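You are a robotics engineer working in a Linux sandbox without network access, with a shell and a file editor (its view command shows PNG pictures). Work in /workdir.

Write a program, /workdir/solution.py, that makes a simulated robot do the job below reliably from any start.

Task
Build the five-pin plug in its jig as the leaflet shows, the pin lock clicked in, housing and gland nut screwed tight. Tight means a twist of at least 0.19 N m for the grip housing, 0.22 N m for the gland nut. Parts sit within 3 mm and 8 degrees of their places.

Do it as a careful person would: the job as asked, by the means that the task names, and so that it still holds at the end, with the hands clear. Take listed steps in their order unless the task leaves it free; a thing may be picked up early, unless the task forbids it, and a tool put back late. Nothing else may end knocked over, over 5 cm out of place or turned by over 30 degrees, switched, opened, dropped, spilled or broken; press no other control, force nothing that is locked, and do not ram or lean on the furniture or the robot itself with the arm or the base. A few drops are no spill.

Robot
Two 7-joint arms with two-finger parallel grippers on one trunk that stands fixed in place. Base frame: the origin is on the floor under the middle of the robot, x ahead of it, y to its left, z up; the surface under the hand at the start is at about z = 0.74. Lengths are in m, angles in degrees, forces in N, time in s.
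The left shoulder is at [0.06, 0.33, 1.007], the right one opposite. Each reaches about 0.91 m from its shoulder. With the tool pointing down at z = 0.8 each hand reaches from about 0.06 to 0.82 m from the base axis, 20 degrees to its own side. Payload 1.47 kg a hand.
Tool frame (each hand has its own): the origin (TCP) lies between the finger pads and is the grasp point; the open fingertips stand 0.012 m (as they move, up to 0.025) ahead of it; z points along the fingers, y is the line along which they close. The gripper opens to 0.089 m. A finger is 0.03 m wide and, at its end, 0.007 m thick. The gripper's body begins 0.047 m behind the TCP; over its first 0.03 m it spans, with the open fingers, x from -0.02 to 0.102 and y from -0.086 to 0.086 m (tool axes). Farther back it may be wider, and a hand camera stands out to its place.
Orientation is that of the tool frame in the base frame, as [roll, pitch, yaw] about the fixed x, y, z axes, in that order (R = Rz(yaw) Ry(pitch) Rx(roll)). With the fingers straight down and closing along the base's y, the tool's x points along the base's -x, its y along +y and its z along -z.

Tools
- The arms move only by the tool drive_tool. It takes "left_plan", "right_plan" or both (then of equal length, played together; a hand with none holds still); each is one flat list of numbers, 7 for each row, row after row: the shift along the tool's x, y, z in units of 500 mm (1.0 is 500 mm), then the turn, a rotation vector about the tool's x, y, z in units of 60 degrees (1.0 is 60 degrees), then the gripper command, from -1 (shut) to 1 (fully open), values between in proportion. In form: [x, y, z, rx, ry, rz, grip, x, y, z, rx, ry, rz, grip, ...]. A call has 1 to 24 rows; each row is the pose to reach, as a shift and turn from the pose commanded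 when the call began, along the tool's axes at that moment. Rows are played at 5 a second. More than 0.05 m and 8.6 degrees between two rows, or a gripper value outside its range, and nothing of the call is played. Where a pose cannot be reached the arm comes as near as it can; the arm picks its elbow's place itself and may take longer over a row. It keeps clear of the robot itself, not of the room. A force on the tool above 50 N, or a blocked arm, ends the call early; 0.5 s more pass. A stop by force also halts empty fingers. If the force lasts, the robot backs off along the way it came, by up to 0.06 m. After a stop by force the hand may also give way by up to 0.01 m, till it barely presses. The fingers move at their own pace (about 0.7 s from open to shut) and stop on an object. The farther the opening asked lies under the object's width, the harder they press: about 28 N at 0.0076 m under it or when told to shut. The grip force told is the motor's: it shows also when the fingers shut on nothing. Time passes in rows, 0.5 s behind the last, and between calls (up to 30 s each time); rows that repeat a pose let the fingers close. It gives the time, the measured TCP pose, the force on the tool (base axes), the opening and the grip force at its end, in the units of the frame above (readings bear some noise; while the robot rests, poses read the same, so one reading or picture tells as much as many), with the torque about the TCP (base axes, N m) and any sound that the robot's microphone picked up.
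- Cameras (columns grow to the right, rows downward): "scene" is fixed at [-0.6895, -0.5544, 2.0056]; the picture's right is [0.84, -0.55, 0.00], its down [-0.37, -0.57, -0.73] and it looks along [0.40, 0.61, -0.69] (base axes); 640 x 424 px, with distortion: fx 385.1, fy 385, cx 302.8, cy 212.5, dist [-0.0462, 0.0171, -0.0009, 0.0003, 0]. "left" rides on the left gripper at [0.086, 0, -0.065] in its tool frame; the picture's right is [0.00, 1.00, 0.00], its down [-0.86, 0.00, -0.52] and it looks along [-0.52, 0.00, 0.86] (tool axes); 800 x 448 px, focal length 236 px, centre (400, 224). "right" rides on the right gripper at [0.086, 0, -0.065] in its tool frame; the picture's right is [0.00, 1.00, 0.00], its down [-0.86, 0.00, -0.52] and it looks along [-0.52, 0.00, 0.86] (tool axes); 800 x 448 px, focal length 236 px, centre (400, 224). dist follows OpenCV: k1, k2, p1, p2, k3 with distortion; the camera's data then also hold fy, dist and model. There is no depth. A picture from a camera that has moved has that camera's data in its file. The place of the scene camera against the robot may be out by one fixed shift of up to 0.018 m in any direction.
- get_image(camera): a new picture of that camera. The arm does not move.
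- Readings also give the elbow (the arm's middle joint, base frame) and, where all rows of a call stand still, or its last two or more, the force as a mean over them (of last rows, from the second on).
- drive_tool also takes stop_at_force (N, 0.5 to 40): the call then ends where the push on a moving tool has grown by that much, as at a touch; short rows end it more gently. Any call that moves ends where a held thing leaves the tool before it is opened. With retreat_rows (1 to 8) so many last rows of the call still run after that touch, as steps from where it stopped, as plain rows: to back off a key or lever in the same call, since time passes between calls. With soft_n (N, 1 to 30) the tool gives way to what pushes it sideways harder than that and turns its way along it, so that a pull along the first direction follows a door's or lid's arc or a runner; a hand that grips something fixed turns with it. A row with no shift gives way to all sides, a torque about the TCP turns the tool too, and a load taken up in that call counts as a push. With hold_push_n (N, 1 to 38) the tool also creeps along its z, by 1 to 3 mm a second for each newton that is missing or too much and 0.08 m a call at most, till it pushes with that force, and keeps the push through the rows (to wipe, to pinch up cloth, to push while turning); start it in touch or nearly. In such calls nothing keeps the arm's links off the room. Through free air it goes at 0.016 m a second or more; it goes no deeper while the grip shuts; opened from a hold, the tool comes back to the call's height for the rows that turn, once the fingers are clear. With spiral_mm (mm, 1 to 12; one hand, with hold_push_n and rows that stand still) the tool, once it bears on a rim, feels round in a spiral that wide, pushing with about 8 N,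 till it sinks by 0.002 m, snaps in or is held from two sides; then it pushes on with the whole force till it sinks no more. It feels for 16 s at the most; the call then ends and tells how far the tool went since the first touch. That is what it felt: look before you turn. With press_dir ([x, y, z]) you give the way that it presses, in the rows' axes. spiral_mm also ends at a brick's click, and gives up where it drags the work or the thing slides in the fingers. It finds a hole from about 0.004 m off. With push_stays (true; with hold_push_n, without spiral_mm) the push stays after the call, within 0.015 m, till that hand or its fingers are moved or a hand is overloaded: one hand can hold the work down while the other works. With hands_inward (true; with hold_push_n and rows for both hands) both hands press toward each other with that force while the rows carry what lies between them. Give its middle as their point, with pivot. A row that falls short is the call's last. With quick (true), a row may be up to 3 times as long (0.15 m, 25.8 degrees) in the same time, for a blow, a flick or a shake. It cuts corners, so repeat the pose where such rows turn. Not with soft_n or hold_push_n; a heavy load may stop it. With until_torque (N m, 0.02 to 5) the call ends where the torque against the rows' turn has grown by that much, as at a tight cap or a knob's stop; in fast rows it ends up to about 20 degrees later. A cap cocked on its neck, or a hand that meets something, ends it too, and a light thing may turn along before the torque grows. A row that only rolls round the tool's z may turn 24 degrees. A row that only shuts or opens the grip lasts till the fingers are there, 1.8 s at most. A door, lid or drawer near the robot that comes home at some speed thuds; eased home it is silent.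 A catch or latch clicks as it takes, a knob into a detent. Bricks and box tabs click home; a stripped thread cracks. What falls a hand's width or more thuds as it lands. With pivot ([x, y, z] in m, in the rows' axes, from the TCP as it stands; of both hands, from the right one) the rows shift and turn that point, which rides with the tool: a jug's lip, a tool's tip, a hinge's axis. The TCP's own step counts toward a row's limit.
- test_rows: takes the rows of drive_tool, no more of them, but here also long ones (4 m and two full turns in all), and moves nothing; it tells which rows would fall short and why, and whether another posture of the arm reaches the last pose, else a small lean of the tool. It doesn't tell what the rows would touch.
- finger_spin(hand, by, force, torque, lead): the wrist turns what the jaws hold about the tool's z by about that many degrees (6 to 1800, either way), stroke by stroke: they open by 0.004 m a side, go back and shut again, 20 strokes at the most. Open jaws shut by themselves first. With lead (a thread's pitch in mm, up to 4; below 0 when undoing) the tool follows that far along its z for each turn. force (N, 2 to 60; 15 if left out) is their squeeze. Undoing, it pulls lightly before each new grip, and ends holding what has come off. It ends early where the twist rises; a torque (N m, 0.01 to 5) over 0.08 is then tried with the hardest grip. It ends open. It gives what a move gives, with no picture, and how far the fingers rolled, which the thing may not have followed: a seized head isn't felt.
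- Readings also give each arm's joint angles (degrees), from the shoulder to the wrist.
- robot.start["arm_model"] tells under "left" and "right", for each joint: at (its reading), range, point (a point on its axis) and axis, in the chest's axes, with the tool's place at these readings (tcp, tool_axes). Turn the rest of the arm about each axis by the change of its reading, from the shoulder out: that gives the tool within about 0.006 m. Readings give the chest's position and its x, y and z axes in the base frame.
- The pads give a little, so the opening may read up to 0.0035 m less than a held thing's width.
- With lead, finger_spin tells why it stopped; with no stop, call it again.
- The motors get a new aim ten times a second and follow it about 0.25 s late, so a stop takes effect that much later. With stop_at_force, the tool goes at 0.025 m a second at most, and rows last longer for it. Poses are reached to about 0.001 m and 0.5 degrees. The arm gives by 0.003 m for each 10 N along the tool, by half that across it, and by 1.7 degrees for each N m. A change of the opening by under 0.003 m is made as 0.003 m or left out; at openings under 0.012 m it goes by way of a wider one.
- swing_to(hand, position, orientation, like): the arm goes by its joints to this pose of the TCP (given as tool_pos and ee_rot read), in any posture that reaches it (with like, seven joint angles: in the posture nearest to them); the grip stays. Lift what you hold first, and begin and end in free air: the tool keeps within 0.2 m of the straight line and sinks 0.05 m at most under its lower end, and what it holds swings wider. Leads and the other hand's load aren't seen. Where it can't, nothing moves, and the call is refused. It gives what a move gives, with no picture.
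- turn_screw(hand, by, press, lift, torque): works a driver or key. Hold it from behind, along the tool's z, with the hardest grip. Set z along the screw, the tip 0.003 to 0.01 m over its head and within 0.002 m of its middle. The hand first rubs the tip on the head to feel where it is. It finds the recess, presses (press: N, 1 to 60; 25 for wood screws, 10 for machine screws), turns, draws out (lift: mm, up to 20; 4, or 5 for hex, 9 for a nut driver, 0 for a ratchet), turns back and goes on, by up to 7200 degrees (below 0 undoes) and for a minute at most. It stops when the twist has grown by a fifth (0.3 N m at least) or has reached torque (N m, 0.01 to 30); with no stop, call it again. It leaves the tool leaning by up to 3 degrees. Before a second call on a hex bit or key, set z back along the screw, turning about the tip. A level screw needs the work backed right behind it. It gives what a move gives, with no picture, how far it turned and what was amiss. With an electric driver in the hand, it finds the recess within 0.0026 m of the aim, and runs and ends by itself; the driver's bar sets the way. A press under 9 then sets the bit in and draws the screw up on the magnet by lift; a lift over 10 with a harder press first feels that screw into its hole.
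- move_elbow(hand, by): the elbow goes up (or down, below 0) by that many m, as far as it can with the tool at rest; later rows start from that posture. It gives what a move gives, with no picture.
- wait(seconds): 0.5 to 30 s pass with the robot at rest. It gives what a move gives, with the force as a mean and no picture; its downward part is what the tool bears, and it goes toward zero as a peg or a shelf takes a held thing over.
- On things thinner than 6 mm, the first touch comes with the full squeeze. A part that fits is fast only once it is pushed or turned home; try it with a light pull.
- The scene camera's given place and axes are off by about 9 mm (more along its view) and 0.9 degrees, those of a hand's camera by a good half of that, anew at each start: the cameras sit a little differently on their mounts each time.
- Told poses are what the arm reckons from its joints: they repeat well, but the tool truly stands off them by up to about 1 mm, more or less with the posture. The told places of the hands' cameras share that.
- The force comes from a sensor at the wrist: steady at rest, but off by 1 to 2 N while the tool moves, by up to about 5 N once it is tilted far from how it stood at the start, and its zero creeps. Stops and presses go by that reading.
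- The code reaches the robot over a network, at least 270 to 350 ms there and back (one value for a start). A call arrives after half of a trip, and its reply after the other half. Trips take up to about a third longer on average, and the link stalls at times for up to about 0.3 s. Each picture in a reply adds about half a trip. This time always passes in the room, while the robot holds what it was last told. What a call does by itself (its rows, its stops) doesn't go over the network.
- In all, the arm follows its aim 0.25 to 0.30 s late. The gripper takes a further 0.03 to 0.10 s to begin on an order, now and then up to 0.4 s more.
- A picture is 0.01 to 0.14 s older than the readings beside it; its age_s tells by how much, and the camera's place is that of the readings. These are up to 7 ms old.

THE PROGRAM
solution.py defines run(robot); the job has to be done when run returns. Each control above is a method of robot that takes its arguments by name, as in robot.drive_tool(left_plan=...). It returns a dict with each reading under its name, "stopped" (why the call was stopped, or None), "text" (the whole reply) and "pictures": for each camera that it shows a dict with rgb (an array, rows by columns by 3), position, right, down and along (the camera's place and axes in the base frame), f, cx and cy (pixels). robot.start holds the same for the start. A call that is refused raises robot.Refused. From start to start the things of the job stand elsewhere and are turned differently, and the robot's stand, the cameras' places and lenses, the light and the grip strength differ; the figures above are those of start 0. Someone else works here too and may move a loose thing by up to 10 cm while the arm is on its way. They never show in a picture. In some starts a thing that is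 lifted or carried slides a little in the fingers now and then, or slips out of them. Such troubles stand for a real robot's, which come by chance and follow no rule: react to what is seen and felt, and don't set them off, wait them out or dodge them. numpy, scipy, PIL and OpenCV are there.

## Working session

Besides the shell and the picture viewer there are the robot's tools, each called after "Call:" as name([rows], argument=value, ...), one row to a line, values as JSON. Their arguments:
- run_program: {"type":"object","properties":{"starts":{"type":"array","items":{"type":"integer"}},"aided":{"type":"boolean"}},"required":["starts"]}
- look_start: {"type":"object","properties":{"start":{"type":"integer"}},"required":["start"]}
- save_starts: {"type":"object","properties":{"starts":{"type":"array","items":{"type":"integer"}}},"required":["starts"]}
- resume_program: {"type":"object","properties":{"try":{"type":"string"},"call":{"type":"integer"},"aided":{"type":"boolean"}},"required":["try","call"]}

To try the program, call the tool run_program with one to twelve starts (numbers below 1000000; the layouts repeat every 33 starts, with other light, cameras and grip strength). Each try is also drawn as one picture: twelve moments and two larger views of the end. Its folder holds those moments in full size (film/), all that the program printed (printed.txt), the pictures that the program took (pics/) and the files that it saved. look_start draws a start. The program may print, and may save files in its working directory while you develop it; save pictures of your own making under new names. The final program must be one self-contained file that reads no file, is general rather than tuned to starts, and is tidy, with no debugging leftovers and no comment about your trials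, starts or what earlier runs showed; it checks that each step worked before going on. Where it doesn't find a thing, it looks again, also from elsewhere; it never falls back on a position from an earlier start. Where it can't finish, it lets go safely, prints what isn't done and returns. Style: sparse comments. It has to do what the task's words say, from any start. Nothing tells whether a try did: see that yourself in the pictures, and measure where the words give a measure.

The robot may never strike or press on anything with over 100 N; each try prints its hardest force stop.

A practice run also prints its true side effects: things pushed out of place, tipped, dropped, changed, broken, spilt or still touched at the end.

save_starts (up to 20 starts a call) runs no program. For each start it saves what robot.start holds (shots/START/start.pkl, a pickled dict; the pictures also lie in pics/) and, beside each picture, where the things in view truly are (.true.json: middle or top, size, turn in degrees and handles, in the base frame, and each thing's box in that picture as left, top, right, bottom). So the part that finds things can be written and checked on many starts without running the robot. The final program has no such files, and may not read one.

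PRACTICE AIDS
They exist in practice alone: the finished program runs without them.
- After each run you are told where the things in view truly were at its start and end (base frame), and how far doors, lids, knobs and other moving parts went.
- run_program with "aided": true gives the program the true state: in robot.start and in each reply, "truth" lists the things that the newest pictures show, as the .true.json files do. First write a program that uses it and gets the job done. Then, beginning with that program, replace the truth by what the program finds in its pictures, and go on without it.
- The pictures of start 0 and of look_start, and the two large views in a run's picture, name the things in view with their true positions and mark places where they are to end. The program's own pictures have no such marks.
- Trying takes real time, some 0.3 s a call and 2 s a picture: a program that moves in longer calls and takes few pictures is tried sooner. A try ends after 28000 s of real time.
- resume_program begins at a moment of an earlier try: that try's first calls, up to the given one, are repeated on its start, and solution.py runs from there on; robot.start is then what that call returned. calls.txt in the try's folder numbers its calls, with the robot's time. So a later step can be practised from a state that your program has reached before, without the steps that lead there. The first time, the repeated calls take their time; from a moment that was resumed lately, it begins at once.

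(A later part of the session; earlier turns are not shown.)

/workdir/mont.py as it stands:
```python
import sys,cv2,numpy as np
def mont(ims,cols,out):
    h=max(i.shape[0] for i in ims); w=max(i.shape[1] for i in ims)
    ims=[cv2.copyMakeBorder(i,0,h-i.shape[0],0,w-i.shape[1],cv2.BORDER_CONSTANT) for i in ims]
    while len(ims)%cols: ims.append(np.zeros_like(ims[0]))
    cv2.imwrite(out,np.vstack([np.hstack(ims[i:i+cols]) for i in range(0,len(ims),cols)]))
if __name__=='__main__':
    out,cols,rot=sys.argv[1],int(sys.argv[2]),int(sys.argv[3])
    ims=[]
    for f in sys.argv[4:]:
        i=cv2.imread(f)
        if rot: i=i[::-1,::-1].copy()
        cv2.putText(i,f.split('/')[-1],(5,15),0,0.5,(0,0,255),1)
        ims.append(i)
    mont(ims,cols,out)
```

View /workdir/v/m.png

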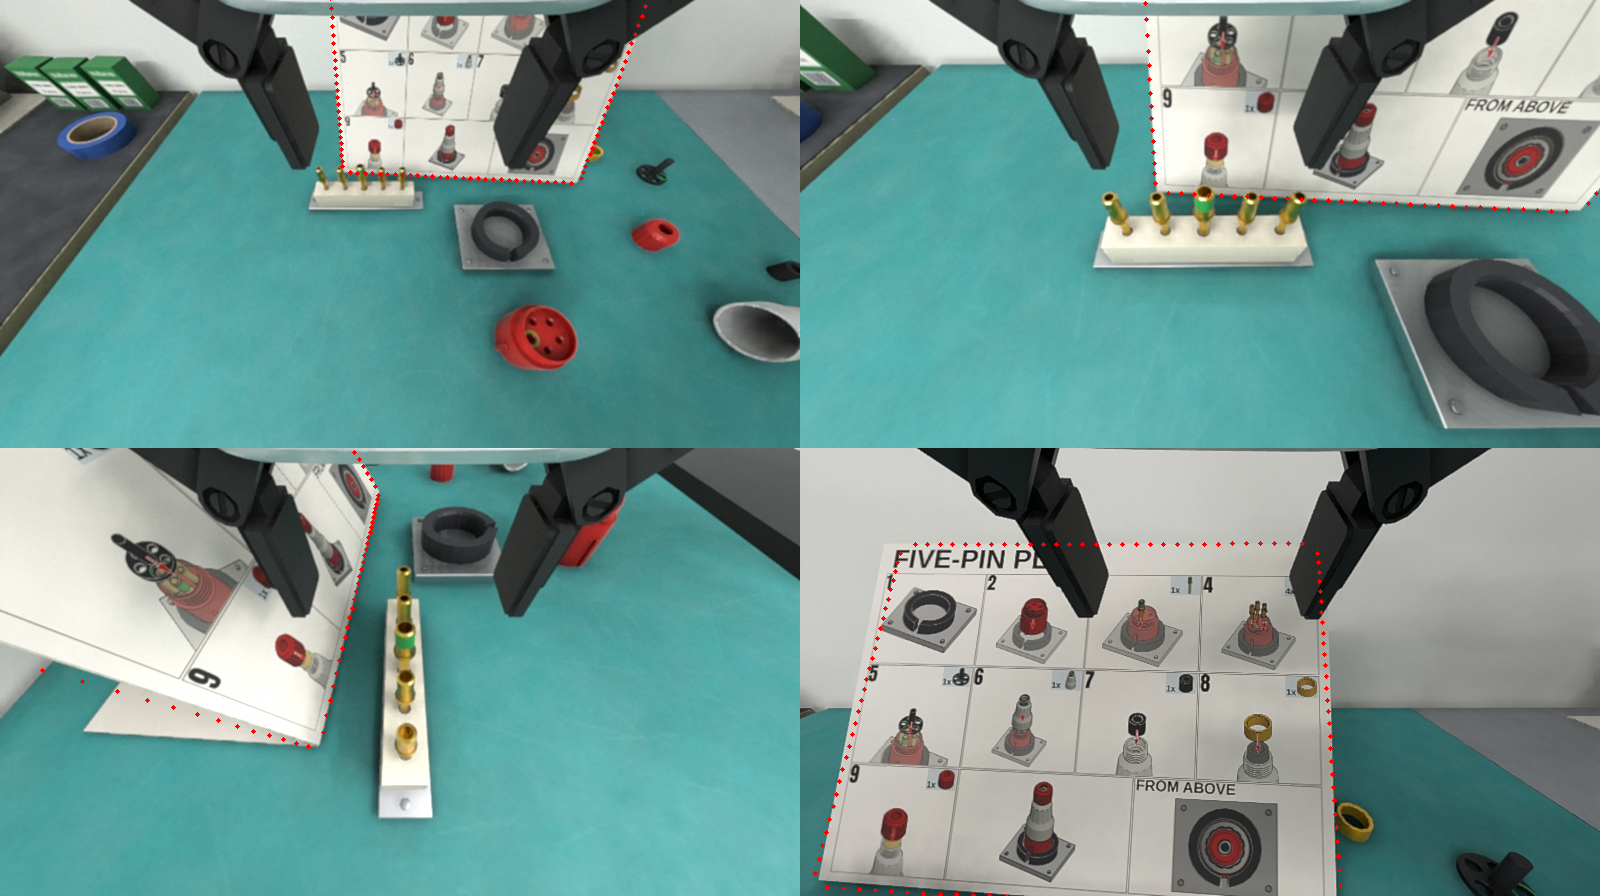

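```bash
cd /workdir; ls; cat dev.py; cat geo.py; cat solution.py
```

```text
__pycache__
ba.py
dev.py
geo.py
mont.py
pics
runs
shots
show.py
solution.py
start0
v
import numpy as np, time, os, pickle, sys
from scipy.spatial.transform import Rotation as Ro
np.set_printoptions(precision=4,suppress=True,linewidth=200)
def rot(e): return Ro.from_euler('xyz',e,degrees=True).as_matrix()
def rv(v): return Ro.from_rotvec(v,degrees=True).as_matrix()
DOWN=rot([180,0,180])
def ori(yaw=0,pitch=0):
    return rv([0,0,yaw])@rv([0,-pitch,0])@DOWN
class Bot:
    def __init__(s,robot):
        s.robot=robot; s.r=robot.start; s.g={'left':1.,'right':1.}; s.log=[]
    def pose(s,h): return np.array(s.r[h+'_tool_pos']), rot(s.r[h+'_ee_rot'])
    def go(s,h,p,R=None,g=None,step=0.04,hold=1,**kw):
        p0,R0=s.pose(h)
        if R is None: R=R0
        if g is not None: s.g[h]=g
        d=R0.T@(np.array(p)-p0); w=Ro.from_matrix(R0.T@R).as_rotvec(degrees=True)
        n=int(max(np.linalg.norm(d)/step,np.linalg.norm(w)/8))+1
        if n>24-hold:
            s.go(h,p0+R0@d/2,R0@rv(w/2),step=step,**kw); return s.go(h,p,R,step=step,hold=hold,**kw)
        rows=[]
        for i in list(range(1,n+1))+[n]*hold: rows+=list(d*i/n/0.5)+list(w*i/n/60)+[s.g[h]]
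        s.r=s.robot.drive_tool(**{h+'_plan':[float(x) for x in rows]},**kw)
        p1,R1=s.pose(h)
        e=np.linalg.norm(p1-p)
        if e>0.002 or s.r['stopped']: print('short',h,np.array(p),p1,s.r['stopped'])
        return s.r
    def shot(s,h,tag=''):
        r=s.robot.get_image(camera=h)
        pic=dict(r['pictures'][h]); pic.update(tag=tag,hand=h,tool=s.pose(h),width=s.r[h+'_width'],q=s.r[h+'_joint angles'],truth=r.get('truth'))
        s.log.append(pic); return pic
    def save(s): pickle.dump(s.log,open('log.pkl','wb'))
def brief(r,h):
    extra=[l for l in r['text'].split('\n') if not l.startswith(('left_','right_','chest','time','left joints','right joints'))]
    print(f"   t{r['time']} {h[0]} p{r[h+'_tool_pos']} e{r[h+'_ee_rot']} F{r[h+'_force']} M{r[h+'_moment']} w{r[h+'_width']} g{r[h+'_grip_force']} q{[round(x) for x in r[h+'_joint angles']]}",*extra)
def G(w): return float(np.clip(w/0.0887*2-1,-1,1))
def grip(b,h,w,n=2):
    b.g[h]=G(w); b.r=b.robot.drive_tool(**{h+'_plan':[0,0,0,0,0,0,b.g[h]]*n}); brief(b.r,h)
def tr(b,h,*names):
    t=b.robot.get_image(camera=h); 
    pic=dict(t['pictures'][h]); pic.update(tag='tr',hand=h,tool=b.pose(h),width=b.r[h+'_width'],q=b.r[h+'_joint angles'],truth=t.get('truth')); b.log.append(pic)
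    for x in t['truth']:
        if any(n in x['name'] for n in names): print('   TRUE',{k:v for k,v in x.items() if k not in('box','size')})
def down(b,h,z,f=5,step=0.004):
    p=b.pose(h)[0]; p[2]=z
    import io,contextlib
    with contextlib.redirect_stdout(io.StringIO()): b.go(h,p,step=step,stop_at_force=f)
    brief(b.r,h)
def up(b,h,z):
    p=b.pose(h)[0]; p[2]=z; b.go(h,p)
def tip(w): return float(np.interp(w,[0,0.012,0.022,0.045,0.067,0.0887],[0.0245,0.0248,0.0245,0.0225,0.0185,0.0122]))
def go2(b,h,p,R=None,**kw):
    import io,contextlib
    with contextlib.redirect_stdout(io.StringIO()): b.go(h,p,R,**kw)
    if np.linalg.norm(b.pose(h)[0]-p)>0.001: b.go(h,p,R)
def up(b,h,z):
    p=b.pose(h)[0]; p[2]=z; go2(b,h,p)
from dev import *
import cv2
from scipy.optimize import least_squares
from scipy.ndimage import map_coordinates
from ba import base,cam,CN,TN
from mont import mont
F=235.5; PP=np.array([399.5,223.5])
def proj(cm,X):
    q=(X-cm[0])@cm[1].T
    return q[...,:2]/q[...,2:]*F+PP
def circ(r,z,c=(0,0),n=48):
    return ('c',r,z,c,n)
def side(r0,z0,r1,z1,c=(0,0),n=6): return ('s',r0,z0,r1,z1,c,n)
def line(a,b,n=12): return ('l',np.array(a,float),np.array(b,float),n)
def sample(prims,eye):
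    P=[];T=[];I=[]
    for k,p in enumerate(prims):
        if p[0]=='c':
            _,r,z,c,n=p; a=(np.arange(n)+.5)*2*np.pi/n
            P.append(np.c_[c[0]+r*np.cos(a),c[1]+r*np.sin(a),np.full(n,z)]); T.append(np.c_[-np.sin(a),np.cos(a),0*a])
        elif p[0]=='l':
            _,a,b,n=p; t=((np.arange(n)+1)/(n+1))[:,None]
            P.append(a+t*(b-a)); T.append(np.tile((b-a)/np.linalg.norm(b-a),(n,1)))
        else:
            _,r0,z0,r1,z1,c,n=p; e=eye[:2]-c; D=np.hypot(*e); re=r0+(r1-r0)*(eye[2]-z0)/(z1-z0)
            t=((np.arange(n)+1)/(n+1))[:,None]; PP_=[];TT=[]
            for s in (1,-1):
                a=np.arctan2(e[1],e[0])+s*np.arccos(np.clip(re/D,-1,1)); u=np.array([np.cos(a),np.sin(a)])
                A=np.r_[c+r0*u,z0];B=np.r_[c+r1*u,z1]
                PP_.append(A+t*(B-A)); TT.append(np.tile((B-A)/np.linalg.norm(B-A),(n,1))*(1 if abs(re)<D else 0))
            P.append(np.vstack(PP_));T.append(np.vstack(TT))
        I.append(np.full(len(P[-1]),k))
    return np.vstack(P),np.vstack(T),np.concatenate(I)
def inside(poly,r,z):
    poly=np.array(poly,float); ins=np.zeros(r.shape,bool)
    for (a,b),(c,d) in zip(poly,np.roll(poly,1,0)):
        if b!=d: ins^=((b>z)!=(d>z))&(r<a+(z-b)*(c-a)/(d-b))
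    return ins
def hidden(P,eye,solids):
    d=eye-P; d/=np.linalg.norm(d,axis=1)[:,None]
    Q=P[:,None]+d[:,None]*np.arange(1.2,110,1.0)[None,:,None]
    h=np.zeros(len(P),bool)
    for s in solids:
        if callable(s): h|=s(Q).any(1)
        else: h|=inside(s[1],np.hypot(Q[...,0]-s[0][0],Q[...,1]-s[0][1])+0.02,Q[...,2]+0.02).any(1)
    return h
def measure(img,uv,n,L):
    s=np.arange(-L-1,L+1.01,0.5); t=np.c_[-n[:,1],n[:,0]]
    prof=0
    for k in (-1,0,1):
        q=uv[:,None]+s[None,:,None]*n[:,None]+k*t[:,None]
        prof=prof+cv2.remap(img,q[...,0].astype(np.float32),q[...,1].astype(np.float32),cv2.INTER_CUBIC)/3
    g=np.linalg.norm(prof[:,2:]-prof[:,:-2],axis=2); s=s[1:-1]
    pk=(g[:,1:-1]>=g[:,2:])&(g[:,1:-1]>g[:,:-2])
    sc=g[:,1:-1]*pk*np.exp(-.5*(s[1:-1]/L)**2)
    i=sc.argmax(1)+1; a=np.arange(len(i))
    l,c,r=g[a,i-1],g[a,i],g[a,i+1]
    return s[i]+0.25*(l-r)/np.minimum(l-2*c+r,-1e-6), c*(sc.max(1)>0)
def fit(views,model,par,free,Ls=(5,3,2,1.5,1.5),mounts=None,thr=4,verbose=True):
    par=dict(par)
    def getm(q,h): return np.array([q.get(f'{h[0]}m{i}',0) for i in range(6)]) if mounts is None else mounts[h]
    def pts(q,v):
        prims,solids,R,t=model(q,v); cm=cam(base(v,'cam'),getm(q,v['hand']))
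        eye=R.T@(cm[0]*1e3-t); P,T,I=sample(prims,eye)
        return P,T,I,eye,solids,R,t,cm
    for L in Ls:
        obs=[]
        for v in views:
            P,T,I,eye,solids,R,t,cm=pts(par,v)
            W=(P@R.T+t)*1e-3; uv=proj(cm,W); d=proj(cm,W+T@R.T*1e-4)-uv; nn=np.linalg.norm(d,axis=1)
            n=np.c_[-d[:,1],d[:,0]]/np.maximum(nn,1e-9)[:,None]
            k=np.where(~hidden(P,eye,solids)&(nn>1e-6)&(uv>4).all(1)&(uv<[795,443]).all(1))[0]
            if len(k)==0: obs.append((k,np.zeros((0,2)),np.zeros((0,2)),k)); continue
            o,s=measure(cv2.GaussianBlur(v['rgb'].astype(np.float32),(0,0),0.6),uv[k],n[k],L)
            g=s>thr; k=k[g]; obs.append((k,uv[k]+o[g,None]*n[k],n[k],I[k]))
        x0=np.array([par[f] for f in free],float)
        def f(x):
            q=dict(par); q.update(zip(free,x)); r=[]
            for v,(k,m,n,_) in zip(views,obs):
                P,T,I,eye,solids,R,t,cm=pts(q,v)
                r.append(((proj(cm,(P[k]@R.T+t)*1e-3)-m)*n).sum(1))
            return np.concatenate(r+[0.05*(x-x0)])
        if free:
            r=least_squares(f,x0,loss='cauchy',f_scale=max(0.3,L/5),max_nfev=15); par.update(zip(free,r.x))
    if verbose and free: print({k:round(float(par[k]),2) for k in free},'med',np.median(abs(r.fun)).round(3),len(r.fun))
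    return par,[(v,pts(par,v),o) for v,o in zip(views,obs)]
def draw(out,size=480,cols=4,fn='v/m.png',meas=False):
    ims=[]
    for v,(P,T,I,eye,solids,R,t,cm),o in out:
        uv=proj(cm,(P@R.T+t)*1e-3); k=~hidden(P,eye,solids)&(abs(T).sum(1)>0)
        lo,hi=uv.min(0)-8,uv.max(0)+8; c=(lo+hi)/2; s=size/max(hi-lo)
        A=np.array([[s,0,size/2-s*c[0]],[0,s,size/2-s*c[1]]])
        im=cv2.warpAffine(v['rgb'][:,:,::-1].copy(),A,(size,size),flags=cv2.INTER_CUBIC)
        im=(255*(im/255.)**0.7).astype(np.uint8)
        for p in uv[k]: cv2.circle(im,tuple(np.round((A@np.r_[p,1])*16).astype(int)),14,(255,0,255) if v['tag'] in('housing',) else (0,255,255),-1,cv2.LINE_AA,4)
        if meas:
            for p in o[1]: cv2.circle(im,tuple(np.round((A@np.r_[p,1])*16).astype(int)),14,(255,0,0),-1,cv2.LINE_AA,4)
        ims.append(im[::-1,::-1].copy())
    mont(ims,cols,fn)
import sys; sys.path.insert(0,'/workdir')
from dev import *
def run(robot):
    b=Bot(robot); h='right'
    b.r=robot.swing_to(hand='right',position=[0.45,-0.3,1.05],orientation=[180,0,90],like=[4,0,0,110,0,70,-90]); brief(b.r,h)
    b.r=robot.swing_to(hand='left',position=[0.4,0.4,1.05],orientation=[180,0,90],like=[0,0,0,110,0,70,90]); brief(b.r,'left')
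    b.go(h,[0.7575,-0.2105,0.88],ori(-20),g=G(0.03)); b.go(h,[0.7575,-0.2105,0.82]); b.go(h,[0.7575,-0.2105,0.782],step=0.01)
    grip(b,h,0); up(b,h,0.86); b.go(h,[0.52,-0.05,0.86],ori(-83)); b.go(h,[0.52,-0.05,0.79]); down(b,h,0.775,3); grip(b,h,0.03); up(b,h,0.88)
    a=rv([0,0,-86])@rv([0,99.4,0])@np.array([0,0,1.]); c=np.array([0.4947,-0.2021,0.7658]); P=c+a*0.0125
    R=ori(-86,-60)
    b.go(h,P+[0,0,0.2],ori(-86),g=1); b.go(h,P+[0,0,0.1],R); b.go(h,P+[0,0,0.05],R); down(b,h,P[2]+0.002,6,0.01)
    grip(b,h,0.0); up(b,h,0.9)
    b.go(h,[0.5,-0.15,0.9],ori(-86,39.4)); b.go(h,[0.5,-0.15,0.9],ori(0,39.4)); b.go(h,[0.5,-0.15,0.83]); down(b,h,0.79,4); grip(b,h,0.0887); 
    p,R=b.pose(h); b.go(h,p-R[:,2]*0.06); up(b,h,0.95)
    for n,p,R,z,y in (('seal',[0.5695,-0.2894],ori(-90),0.770,-0.06),('nut',[0.6255,-0.1317],ori(-90),0.770,0.0),('ring',[0.8107,-0.1204],ori(40,22),0.7705,0.06)):
        if n=='ring':
            for yw in (-150,-270,-320): b.go(h,[0.6,-0.25,0.95],ori(yw))
        b.go(h,p+[0.9],R,g=G(0.055)); b.go(h,p+[0.82],R,stop_at_force=8); b.go(h,p+[z],R,step=0.01,stop_at_force=8); grip(b,h,0); up(b,h,0.9)
        if n=='ring':
            b.go(h,[0.6,-0.25,0.95]); b.go(h,[0.55,-0.2,0.95],ori(-200,22)); b.go(h,[0.55,-0.1,0.95],ori(-90,22))
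        b.go(h,[0.40,y,0.9]); b.go(h,[0.40,y,0.79]); down(b,h,0.76,3); grip(b,h,0.055); up(b,h,0.9)
    tr(b,h,'seal','nut','ring','lock','housing')
    T={t['name']:np.array(t['centre'])+[0,-0.0007,0] for t in b.r['truth']}
    b.go(h,[0.4,-0.45,1.0],ori(-90))
    h='left'
    b.go(h,[0.5,0.2,1.0],ori(-120))
    b.go(h,[0.4858,0.1027,0.86],ori(-120)); b.go(h,[0.4858,0.1027,0.793],ori(-120),step=0.015)
    grip(b,h,0.05); up(b,h,0.86)
    J=np.array([0.630,0.0993,0])
    b.go(h,J+[0,0,0.86],ori(-45)); b.go(h,J+[0,0,0.835],ori(-45)); down(b,h,0.795,6)
    grip(b,h,0.0887); up(b,h,0.92)
    for k,y in enumerate((0.31,0.25,0.28,0.34,0.37)):
        top=0.825 if k==0 else 0.82
        R=ori(-25)
        b.go(h,[0.7,y-0.0007,0.92],R,g=G(0.02)); b.go(h,[0.7,y-0.0007,0.86],R); b.go(h,[0.7,y-0.0007,top+0.024-0.011],R,step=0.01)
        grip(b,h,0.0); b.go(h,[0.7,y-0.0007,0.88],R,step=0.01); up(b,h,0.93)
        a=np.pi+k*2*np.pi/5; H=J+0.015*np.array([np.cos(a),np.sin(a),0])
        b.go(h,H+[0,0,0.93],R); b.go(h,H+[0,0,0.908],R); down(b,h,0.84 if k==0 else 0.860,4)
        grip(b,h,0.018); up(b,h,0.93)
    print('=== lock')
    def pick(n,z,w,yaw=-90):
        p=T[n]*[1,1,0]; b.go(h,p+[0,0,0.97],ori(yaw),g=G(w)); b.go(h,p+[0,0,z+0.04]); b.go(h,p+[0,0,z],step=0.01); grip(b,h,0); up(b,h,0.97)
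    pick('pin lock',0.790,0.03); go2(b,h,J+[0,0,0.95],ori(-88)); go2(b,h,J+[0,0,0.893]); down(b,h,0.86,8); tr(b,h,'lock')
    down(b,h,0.86,15); tr(b,h,'lock')
    grip(b,h,0.03); up(b,h,0.89); grip(b,h,0); down(b,h,0.86,3); tr(b,h,'lock')
    for f in (8,14,20,28):
        b.r=robot.drive_tool(left_plan=[0,0,0,0,0,0,-1]*6,hold_push_n=f); brief(b.r,h); print(b.r['truth'] and [t for t in b.r['truth'] if 'lock' in t['name']])
    b.r=robot.wait(seconds=1); brief(b.r,h)
    b.go(h,b.pose(h)[0]+[0,0,0.02]); brief(b.r,h);tr(b,h,'lock')
    up(b,h,0.97)
    print('=== housing')
    pick('grip housing',0.815,0.08); go2(b,h,J+[0,0,0.97]); go2(b,h,J+[0,0,0.91],step=0.01); down(b,h,0.86,5)
    b.r=robot.finger_spin(hand=h,by=1200,lead=4,torque=0.3); brief(b.r,h); up(b,h,0.98); tr(b,h,'housing')
    print('=== seal')
    pick('cord seal',0.761+0.0245-0.009,0.05); go2(b,h,J+[0,0,0.97],ori(-90)); go2(b,h,J+[0,0,0.95]); tr(b,h,'seal'); down(b,h,0.925,5); tr(b,h,'seal')
    grip(b,h,0.04); up(b,h,0.96); tr(b,h,'seal'); grip(b,h,0); down(b,h,0.925,3); tr(b,h,'seal')
    for f in (8,14,20):
        b.r=robot.drive_tool(left_plan=[0,0,0,0,0,0,-1]*6,hold_push_n=f); brief(b.r,h)
    up(b,h,0.96); tr(b,h,'seal'); up(b,h,0.98)
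    print('=== ring')
    pick('clamp ring',0.768,0.05); go2(b,h,J+[0,0,0.97],ori(-90)); go2(b,h,J+[0,0,0.955]); tr(b,h,'ring'); down(b,h,0.925,5); tr(b,h,'ring')
    grip(b,h,0.05); up(b,h,0.96); tr(b,h,'ring','seal'); up(b,h,0.98)
    print('=== nut')
    pick('gland nut',0.767,0.065); go2(b,h,J+[0,0,0.97],ori(-90)); go2(b,h,J+[0,0,0.955]); tr(b,h,'nut'); down(b,h,0.9,5); tr(b,h,'nut')
    b.r=robot.finger_spin(hand=h,by=1800,lead=3,torque=0.3); brief(b.r,h); tr(b,h,'nut','housing')
    b.save()
```

```bash
cd /workdir; cat shots/0/pics/*right*.true.json | head -150; ls shots/0 shots/0/pics; cat show.py mont.py
```

```text
{"time_s": 0.0, "things": [{"name": "front shell", "centre": [0.486, 0.105, 0.774], "size": [0.063, 0.067, 0.068], "yaw": -165.0, "tilt": 0, "foot_top_z": [0.74, 0.808], "box": [602, 142, 705, 206]}, {"name": "brass pin", "centre": [0.7, 0.37, 0.783], "size": [0.013, 0.013, 0.074], "yaw": -90.0, "tilt": 0, "foot_top_z": [0.746, 0.82], "box": [739, 296, 780, 322]}, {"name": "brass pin", "centre": [0.7, 0.34, 0.783], "size": [0.013, 0.013, 0.074], "yaw": -90.0, "tilt": 0, "foot_top_z": [0.746, 0.82], "box": [721, 296, 760, 322]}, {"name": "green-banded earth pin", "centre": [0.7, 0.31, 0.785], "size": [0.015, 0.015, 0.079], "yaw": -90.0, "tilt": 0, "foot_top_z": [0.746, 0.825], "box": [702, 295, 745, 325]}, {"name": "brass pin", "centre": [0.7, 0.28, 0.783], "size": [0.013, 0.013, 0.074], "yaw": -90.0, "tilt": 0, "foot_top_z": [0.746, 0.82], "box": [684, 296, 720, 322]}, {"name": "brass pin", "centre": [0.7, 0.25, 0.783], "size": [0.013, 0.013, 0.074], "yaw": -90.0, "tilt": 0, "foot_top_z": [0.746, 0.82], "box": [666, 296, 700, 322]}, {"name": "cord seal", "centre": [0.571, -0.288, 0.75], "size": [0.024, 0.024, 0.021], "yaw": -40.0, "tilt": 0, "foot_top_z":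 [0.74, 0.761], "box": [335, 212, 354, 233]}, {"name": "clamp ring", "centre": [0.811, -0.118, 0.747], "size": [0.031, 0.031, 0.014], "yaw": -174.0, "tilt": 0, "foot_top_z": [0.74, 0.754], "box": [434, 314, 450, 330]}, {"name": "pin lock", "centre": [0.758, -0.209, 0.76], "size": [0.048, 0.048, 0.039], "yaw": -27.0, "tilt": 0, "foot_top_z": [0.74, 0.779], "box": [385, 293, 410, 321]}, {"name": "grip housing", "centre": [0.496, -0.2, 0.766], "size": [0.061, 0.061, 0.105], "yaw": -85.0, "tilt": 99, "foot_top_z": [0.728, 0.805], "box": [359, 153, 444, 203]}, {"name": "gland nut", "centre": [0.626, -0.13, 0.756], "size": [0.042, 0.042, 0.032], "yaw": -93.0, "tilt": 0, "foot_top_z": [0.74, 0.772], "box": [432, 238, 460, 269]}]}shots/0:
pics
start.pkl

shots/0/pics:
000_left.json
000_left.png
000_left.true.json
000_right.json
000_right.png
000_right.true.json
000_scene.json
000_scene.png
000_scene.true.json
from dev import *
import cv2
from mont import mont
def crop(p,X,half,sc,flip=True):
    C=np.array([p['right'],p['down'],p['along']]); c=C@(np.array(X)-p['position'])
    u,v=c[:2]/c[2]*p['f']+[p['cx'],p['cy']]
    im=cv2.getRectSubPix(np.ascontiguousarray(p['rgb'][:,:,::-1]),(2*half,2*half),(float(round(u))+.5,float(round(v))+.5))
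    im=cv2.resize(im,None,fx=sc,fy=sc,interpolation=cv2.INTER_CUBIC)
    return im[::-1,::-1].copy() if flip else im
import sys,cv2,numpy as np
def mont(ims,cols,out):
    h=max(i.shape[0] for i in ims); w=max(i.shape[1] for i in ims)
    ims=[cv2.copyMakeBorder(i,0,h-i.shape[0],0,w-i.shape[1],cv2.BORDER_CONSTANT) for i in ims]
    while len(ims)%cols: ims.append(np.zeros_like(ims[0]))
    cv2.imwrite(out,np.vstack([np.hstack(ims[i:i+cols]) for i in range(0,len(ims),cols)]))
if __name__=='__main__':
    out,cols,rot=sys.argv[1],int(sys.argv[2]),int(sys.argv[3])
    ims=[]
    for f in sys.argv[4:]:
        i=cv2.imread(f)
        if rot: i=i[::-1,::-1].copy()
        cv2.putText(i,f.split('/')[-1],(5,15),0,0.5,(0,0,255),1)
        ims.append(i)
    mont(ims,cols,out)
```

View /workdir/start0/pics/000_right.png

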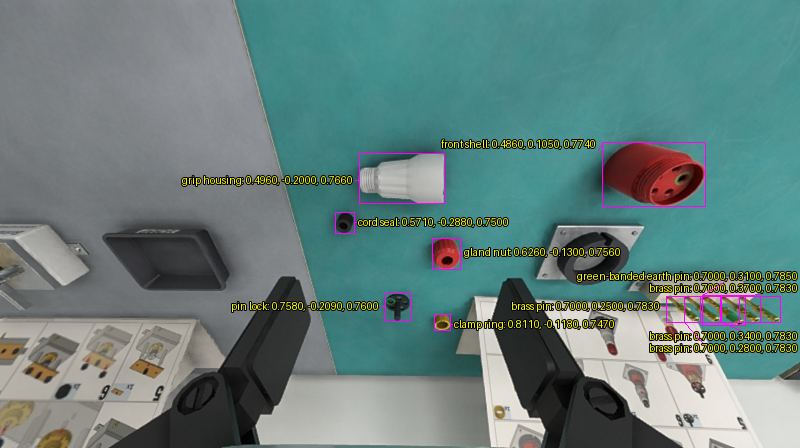

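```bash
cd /workdir; ls runs; ls runs/010_start0 runs/010_start0/pics; cat ba.py | head -30; cat shots/0/pics/000_scene.true.json; python -c "
import pickle
s=pickle.load(open('shots/0/start.pkl','rb'))
print(s.keys()); print(s['arm_model']); print({k:(v if k!='rgb' else v.shape) for k,v in s['pictures']['scene'].items()})"
```

```text
003_start0
004_start0
005_start0
006_start0
007_start0
008_start0
009_start0
010_start0
runs/010_start0:
calls.txt
film
film.png
log.pkl
pics
printed.txt
solution.py

runs/010_start0/pics:
000_left.json
000_left.png
000_right.json
000_right.png
000_scene.json
000_scene.png
086_right.json
086_right.png
180_left.json
180_left.png
182_left.json
182_left.png
187_left.json
187_left.png
195_left.json
195_left.png
209_left.json
209_left.png
220_left.json
220_left.png
222_left.json
222_left.png
225_left.json
225_left.png
228_left.json
228_left.png
235_left.json
235_left.png
246_left.json
246_left.png
248_left.json
248_left.png
251_left.json
251_left.png
263_left.json
263_left.png
265_left.json
265_left.png
267_left.json
267_left.png
from dev import *
import cv2
from scipy.optimize import least_squares
CN=np.array([[0,1,0],[-0.8558,0,-0.5173],[-0.5173,0,0.8558]]); CN=Ro.from_matrix(CN).as_matrix()
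TN=np.array([0.086,0,-0.0641])
def base(p,mode):
    C=Ro.from_matrix(np.array([p['right'],p['down'],p['along']])).as_matrix()
    P,R=p['tool']
    if mode=='cam': return np.array(p['position']),C
    if mode=='tool': return P+R@TN, CN@R.T
    if mode=='hyb': return P+C.T@CN@TN, C
def cam(b,m):
    c,C=b
    return c+C.T@CN@m[:3]*1e-3, rv(m[3:6])@C
def matches(L):
    s=cv2.SIFT_create(contrastThreshold=0.02,enable_precise_upscale=True)
    F=[s.detectAndCompute(cv2.cvtColor(p['rgb'],cv2.COLOR_RGB2GRAY),None) for p in L]
    out=[]
    for i in range(len(L)):
        for j in range(i):
            mm=[a for a,b in cv2.BFMatcher().knnMatch(F[i][1],F[j][1],k=2) if a.distance<0.7*b.distance]
            if len(mm)<8: continue
            a=np.array([F[i][0][m.queryIdx].pt for m in mm]); b=np.array([F[j][0][m.trainIdx].pt for m in mm])
            k=np.linalg.norm(a-b,axis=1)>4
            if k.sum()>5: out.append((i,j,a[k],b[k]))
    return out
def res(m,B,M,f=235.5,pp=(399.5,223.5)):
    cs=[cam(b,m) for b in B]; r=[]
    if len(m)>6: f=f+m[6]
    for i,j,a,b in M:
{"time_s": 0.0, "things": [{"name": "front shell", "centre": [0.486, 0.105, 0.774], "size": [0.063, 0.067, 0.068], "yaw": -165.0, "tilt": 0, "foot_top_z": [0.74, 0.808], "box": [435, 217, 453, 237]}, {"name": "brass pin", "centre": [0.7, 0.37, 0.783], "size": [0.013, 0.013, 0.074], "yaw": -90.0, "tilt": 0, "foot_top_z": [0.746, 0.82]}, {"name": "brass pin", "centre": [0.7, 0.34, 0.783], "size": [0.013, 0.013, 0.074], "yaw": -90.0, "tilt": 0, "foot_top_z": [0.746, 0.82]}, {"name": "green-banded earth pin", "centre": [0.7, 0.31, 0.785], "size": [0.015, 0.015, 0.079], "yaw": -90.0, "tilt": 0, "foot_top_z": [0.746, 0.825]}, {"name": "brass pin", "centre": [0.7, 0.28, 0.783], "size": [0.013, 0.013, 0.074], "yaw": -90.0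, "tilt": 0, "foot_top_z": [0.746, 0.82]}, {"name": "brass pin", "centre": [0.7, 0.25, 0.783], "size": [0.013, 0.013, 0.074], "yaw": -90.0, "tilt": 0, "foot_top_z": [0.746, 0.82]}, {"name": "cord seal", "centre": [0.571, -0.288, 0.75], "size": [0.024, 0.024, 0.021], "yaw": -40.0, "tilt": 0, "foot_top_z": [0.74, 0.761], "box": [526, 276, 535, 285]}, {"name": "clamp ring", "centre": [0.811, -0.118, 0.747], "size": [0.031, 0.031, 0.014], "yaw": -174.0, "tilt": 0, "foot_top_z": [0.74, 0.754]}, {"name": "pin lock", "centre": [0.758, -0.209, 0.76], "size": [0.048, 0.048, 0.039], "yaw": -27.0, "tilt": 0, "foot_top_z": [0.74, 0.779], "box": [533, 243, 546, 255]}, {"name": "grip housing", "centre": [0.496, -0.2, 0.766], "size": [0.061, 0.061, 0.105], "yaw": -85.0, "tilt": 99, "foot_top_z": [0.728, 0.805], "box": [487, 257, 516, 284]}, {"name": "gland nut", "centre": [0.626, -0.13, 0.756], "size": [0.042, 0.042, 0.032], "yaw": -93.0, "tilt": 0, "foot_top_z": [0.74, 0.772], "box": [500, 244, 512, 255]}]}dict_keys(['stopped', 'text', 'time', 'left_tool_pos', 'left_ee_rot', 'left_force', 'left_moment', 'left_width', 'left_grip_force', 'left_joint angles', 'left_elbow', 'right_tool_pos', 'right_ee_rot', 'right_force', 'right_moment', 'right_width', 'right_grip_force', 'right_joint angles', 'right_elbow', 'chest position', 'chest axes', 'pictures', 'arm_model'])
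{'left': {'at': [-54.51, -15.33, 7.73, 114.45, 2.06, 80.76, 132.59], 'range': [[-175.0, 175.0], [-116.0, 118.0], [-175.0, 175.0], [-3.0, 181.0], [-175.0, 175.0], [-95.0, 178.0], [-175.0, 175.0]], 'point': [[0.06, 0.33, 0.0], [0.06, 0.33, 0.0], [0.015, 0.2669, 0.2826], [0.0499, 0.3037, 0.2963], [0.2893, 0.5597, 0.3177], [0.2893, 0.5597, 0.3177], [0.3407, 0.6156, 0.2207]], 'axis': [[0.0, 0.0, -1.0], [-0.8142, 0.5806, 0.0], [0.1535, 0.2152, -0.9644], [-0.7315, 0.6809, 0.0356], [-0.6683, -0.7263, 0.1607], [-0.7359, 0.6771, 0.0001], [0.0002, 0.0001, 1.0]], 'slides': [False, False, False, False, False, False, False], 'tcp': [0.3407, 0.6156, 0.0709], 'tool_axes': [[-1.0, 0.0004, 0.0002], [0.0004, 1.0, -0.0001], [-0.0002, -0.0001, -1.0]]}, 'right': {'at': [106.25, -40.57, -71.11, 118.57, -38.72, 79.8, -131.25], 'range': [[-175.0, 175.0], [-116.0, 118.0], [-175.0, 175.0], [-3.0, 181.0], [-175.0, 175.0], [-95.0, 178.0], [-175.0, 175.0]], 'point': [[0.06, -0.33, 0.0], [0.06, -0.33, 0.0], [0.1133, -0.5129, 0.2226], [0.1574, -0.4867, 0.2336], [0.4236, -0.2576, 0.232], [0.4236, -0.2576, 0.232], [0.4738, -0.2007, 0.1349]], 'axis': [[0.0, 0.0, 1.0], [-0.96, -0.2799, 0.0], [0.182, -0.6244, 0.7596], [-0.5119, 0.5994, 0.6154], [0.6502, 0.7385, -0.1784], [-0.7506, 0.6608, -0.0002], [-0.0007, -0.0011, -1.0]], 'slides': [False, False, False, False, False, False, False], 'tcp': [0.4737, -0.2009, -0.0149], 'tool_axes': [[-1.0, 0.0018, 0.0007], [0.0018, 1.0, -0.0011], [-0.0007, -0.0011, -1.0]]}}
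{'position': array([-0.6895, -0.5544,  2.0056]), 'right': array([ 0.8382, -0.5453,  0.    ]), 'down': array([-0.374 , -0.5749, -0.7277]), 'along': array([ 0.3969,  0.61  , -0.6859]), 'f': 385.1, 'cx': 302.8, 'cy': 212.5, 'fy': 385.0, 'dist': array([-0.0462,  0.0171, -0.0009,  0.0003,  0.    ]), 'model': 'radial', 'age_s': 0.115, 'rgb': (424, 640, 3)}
```

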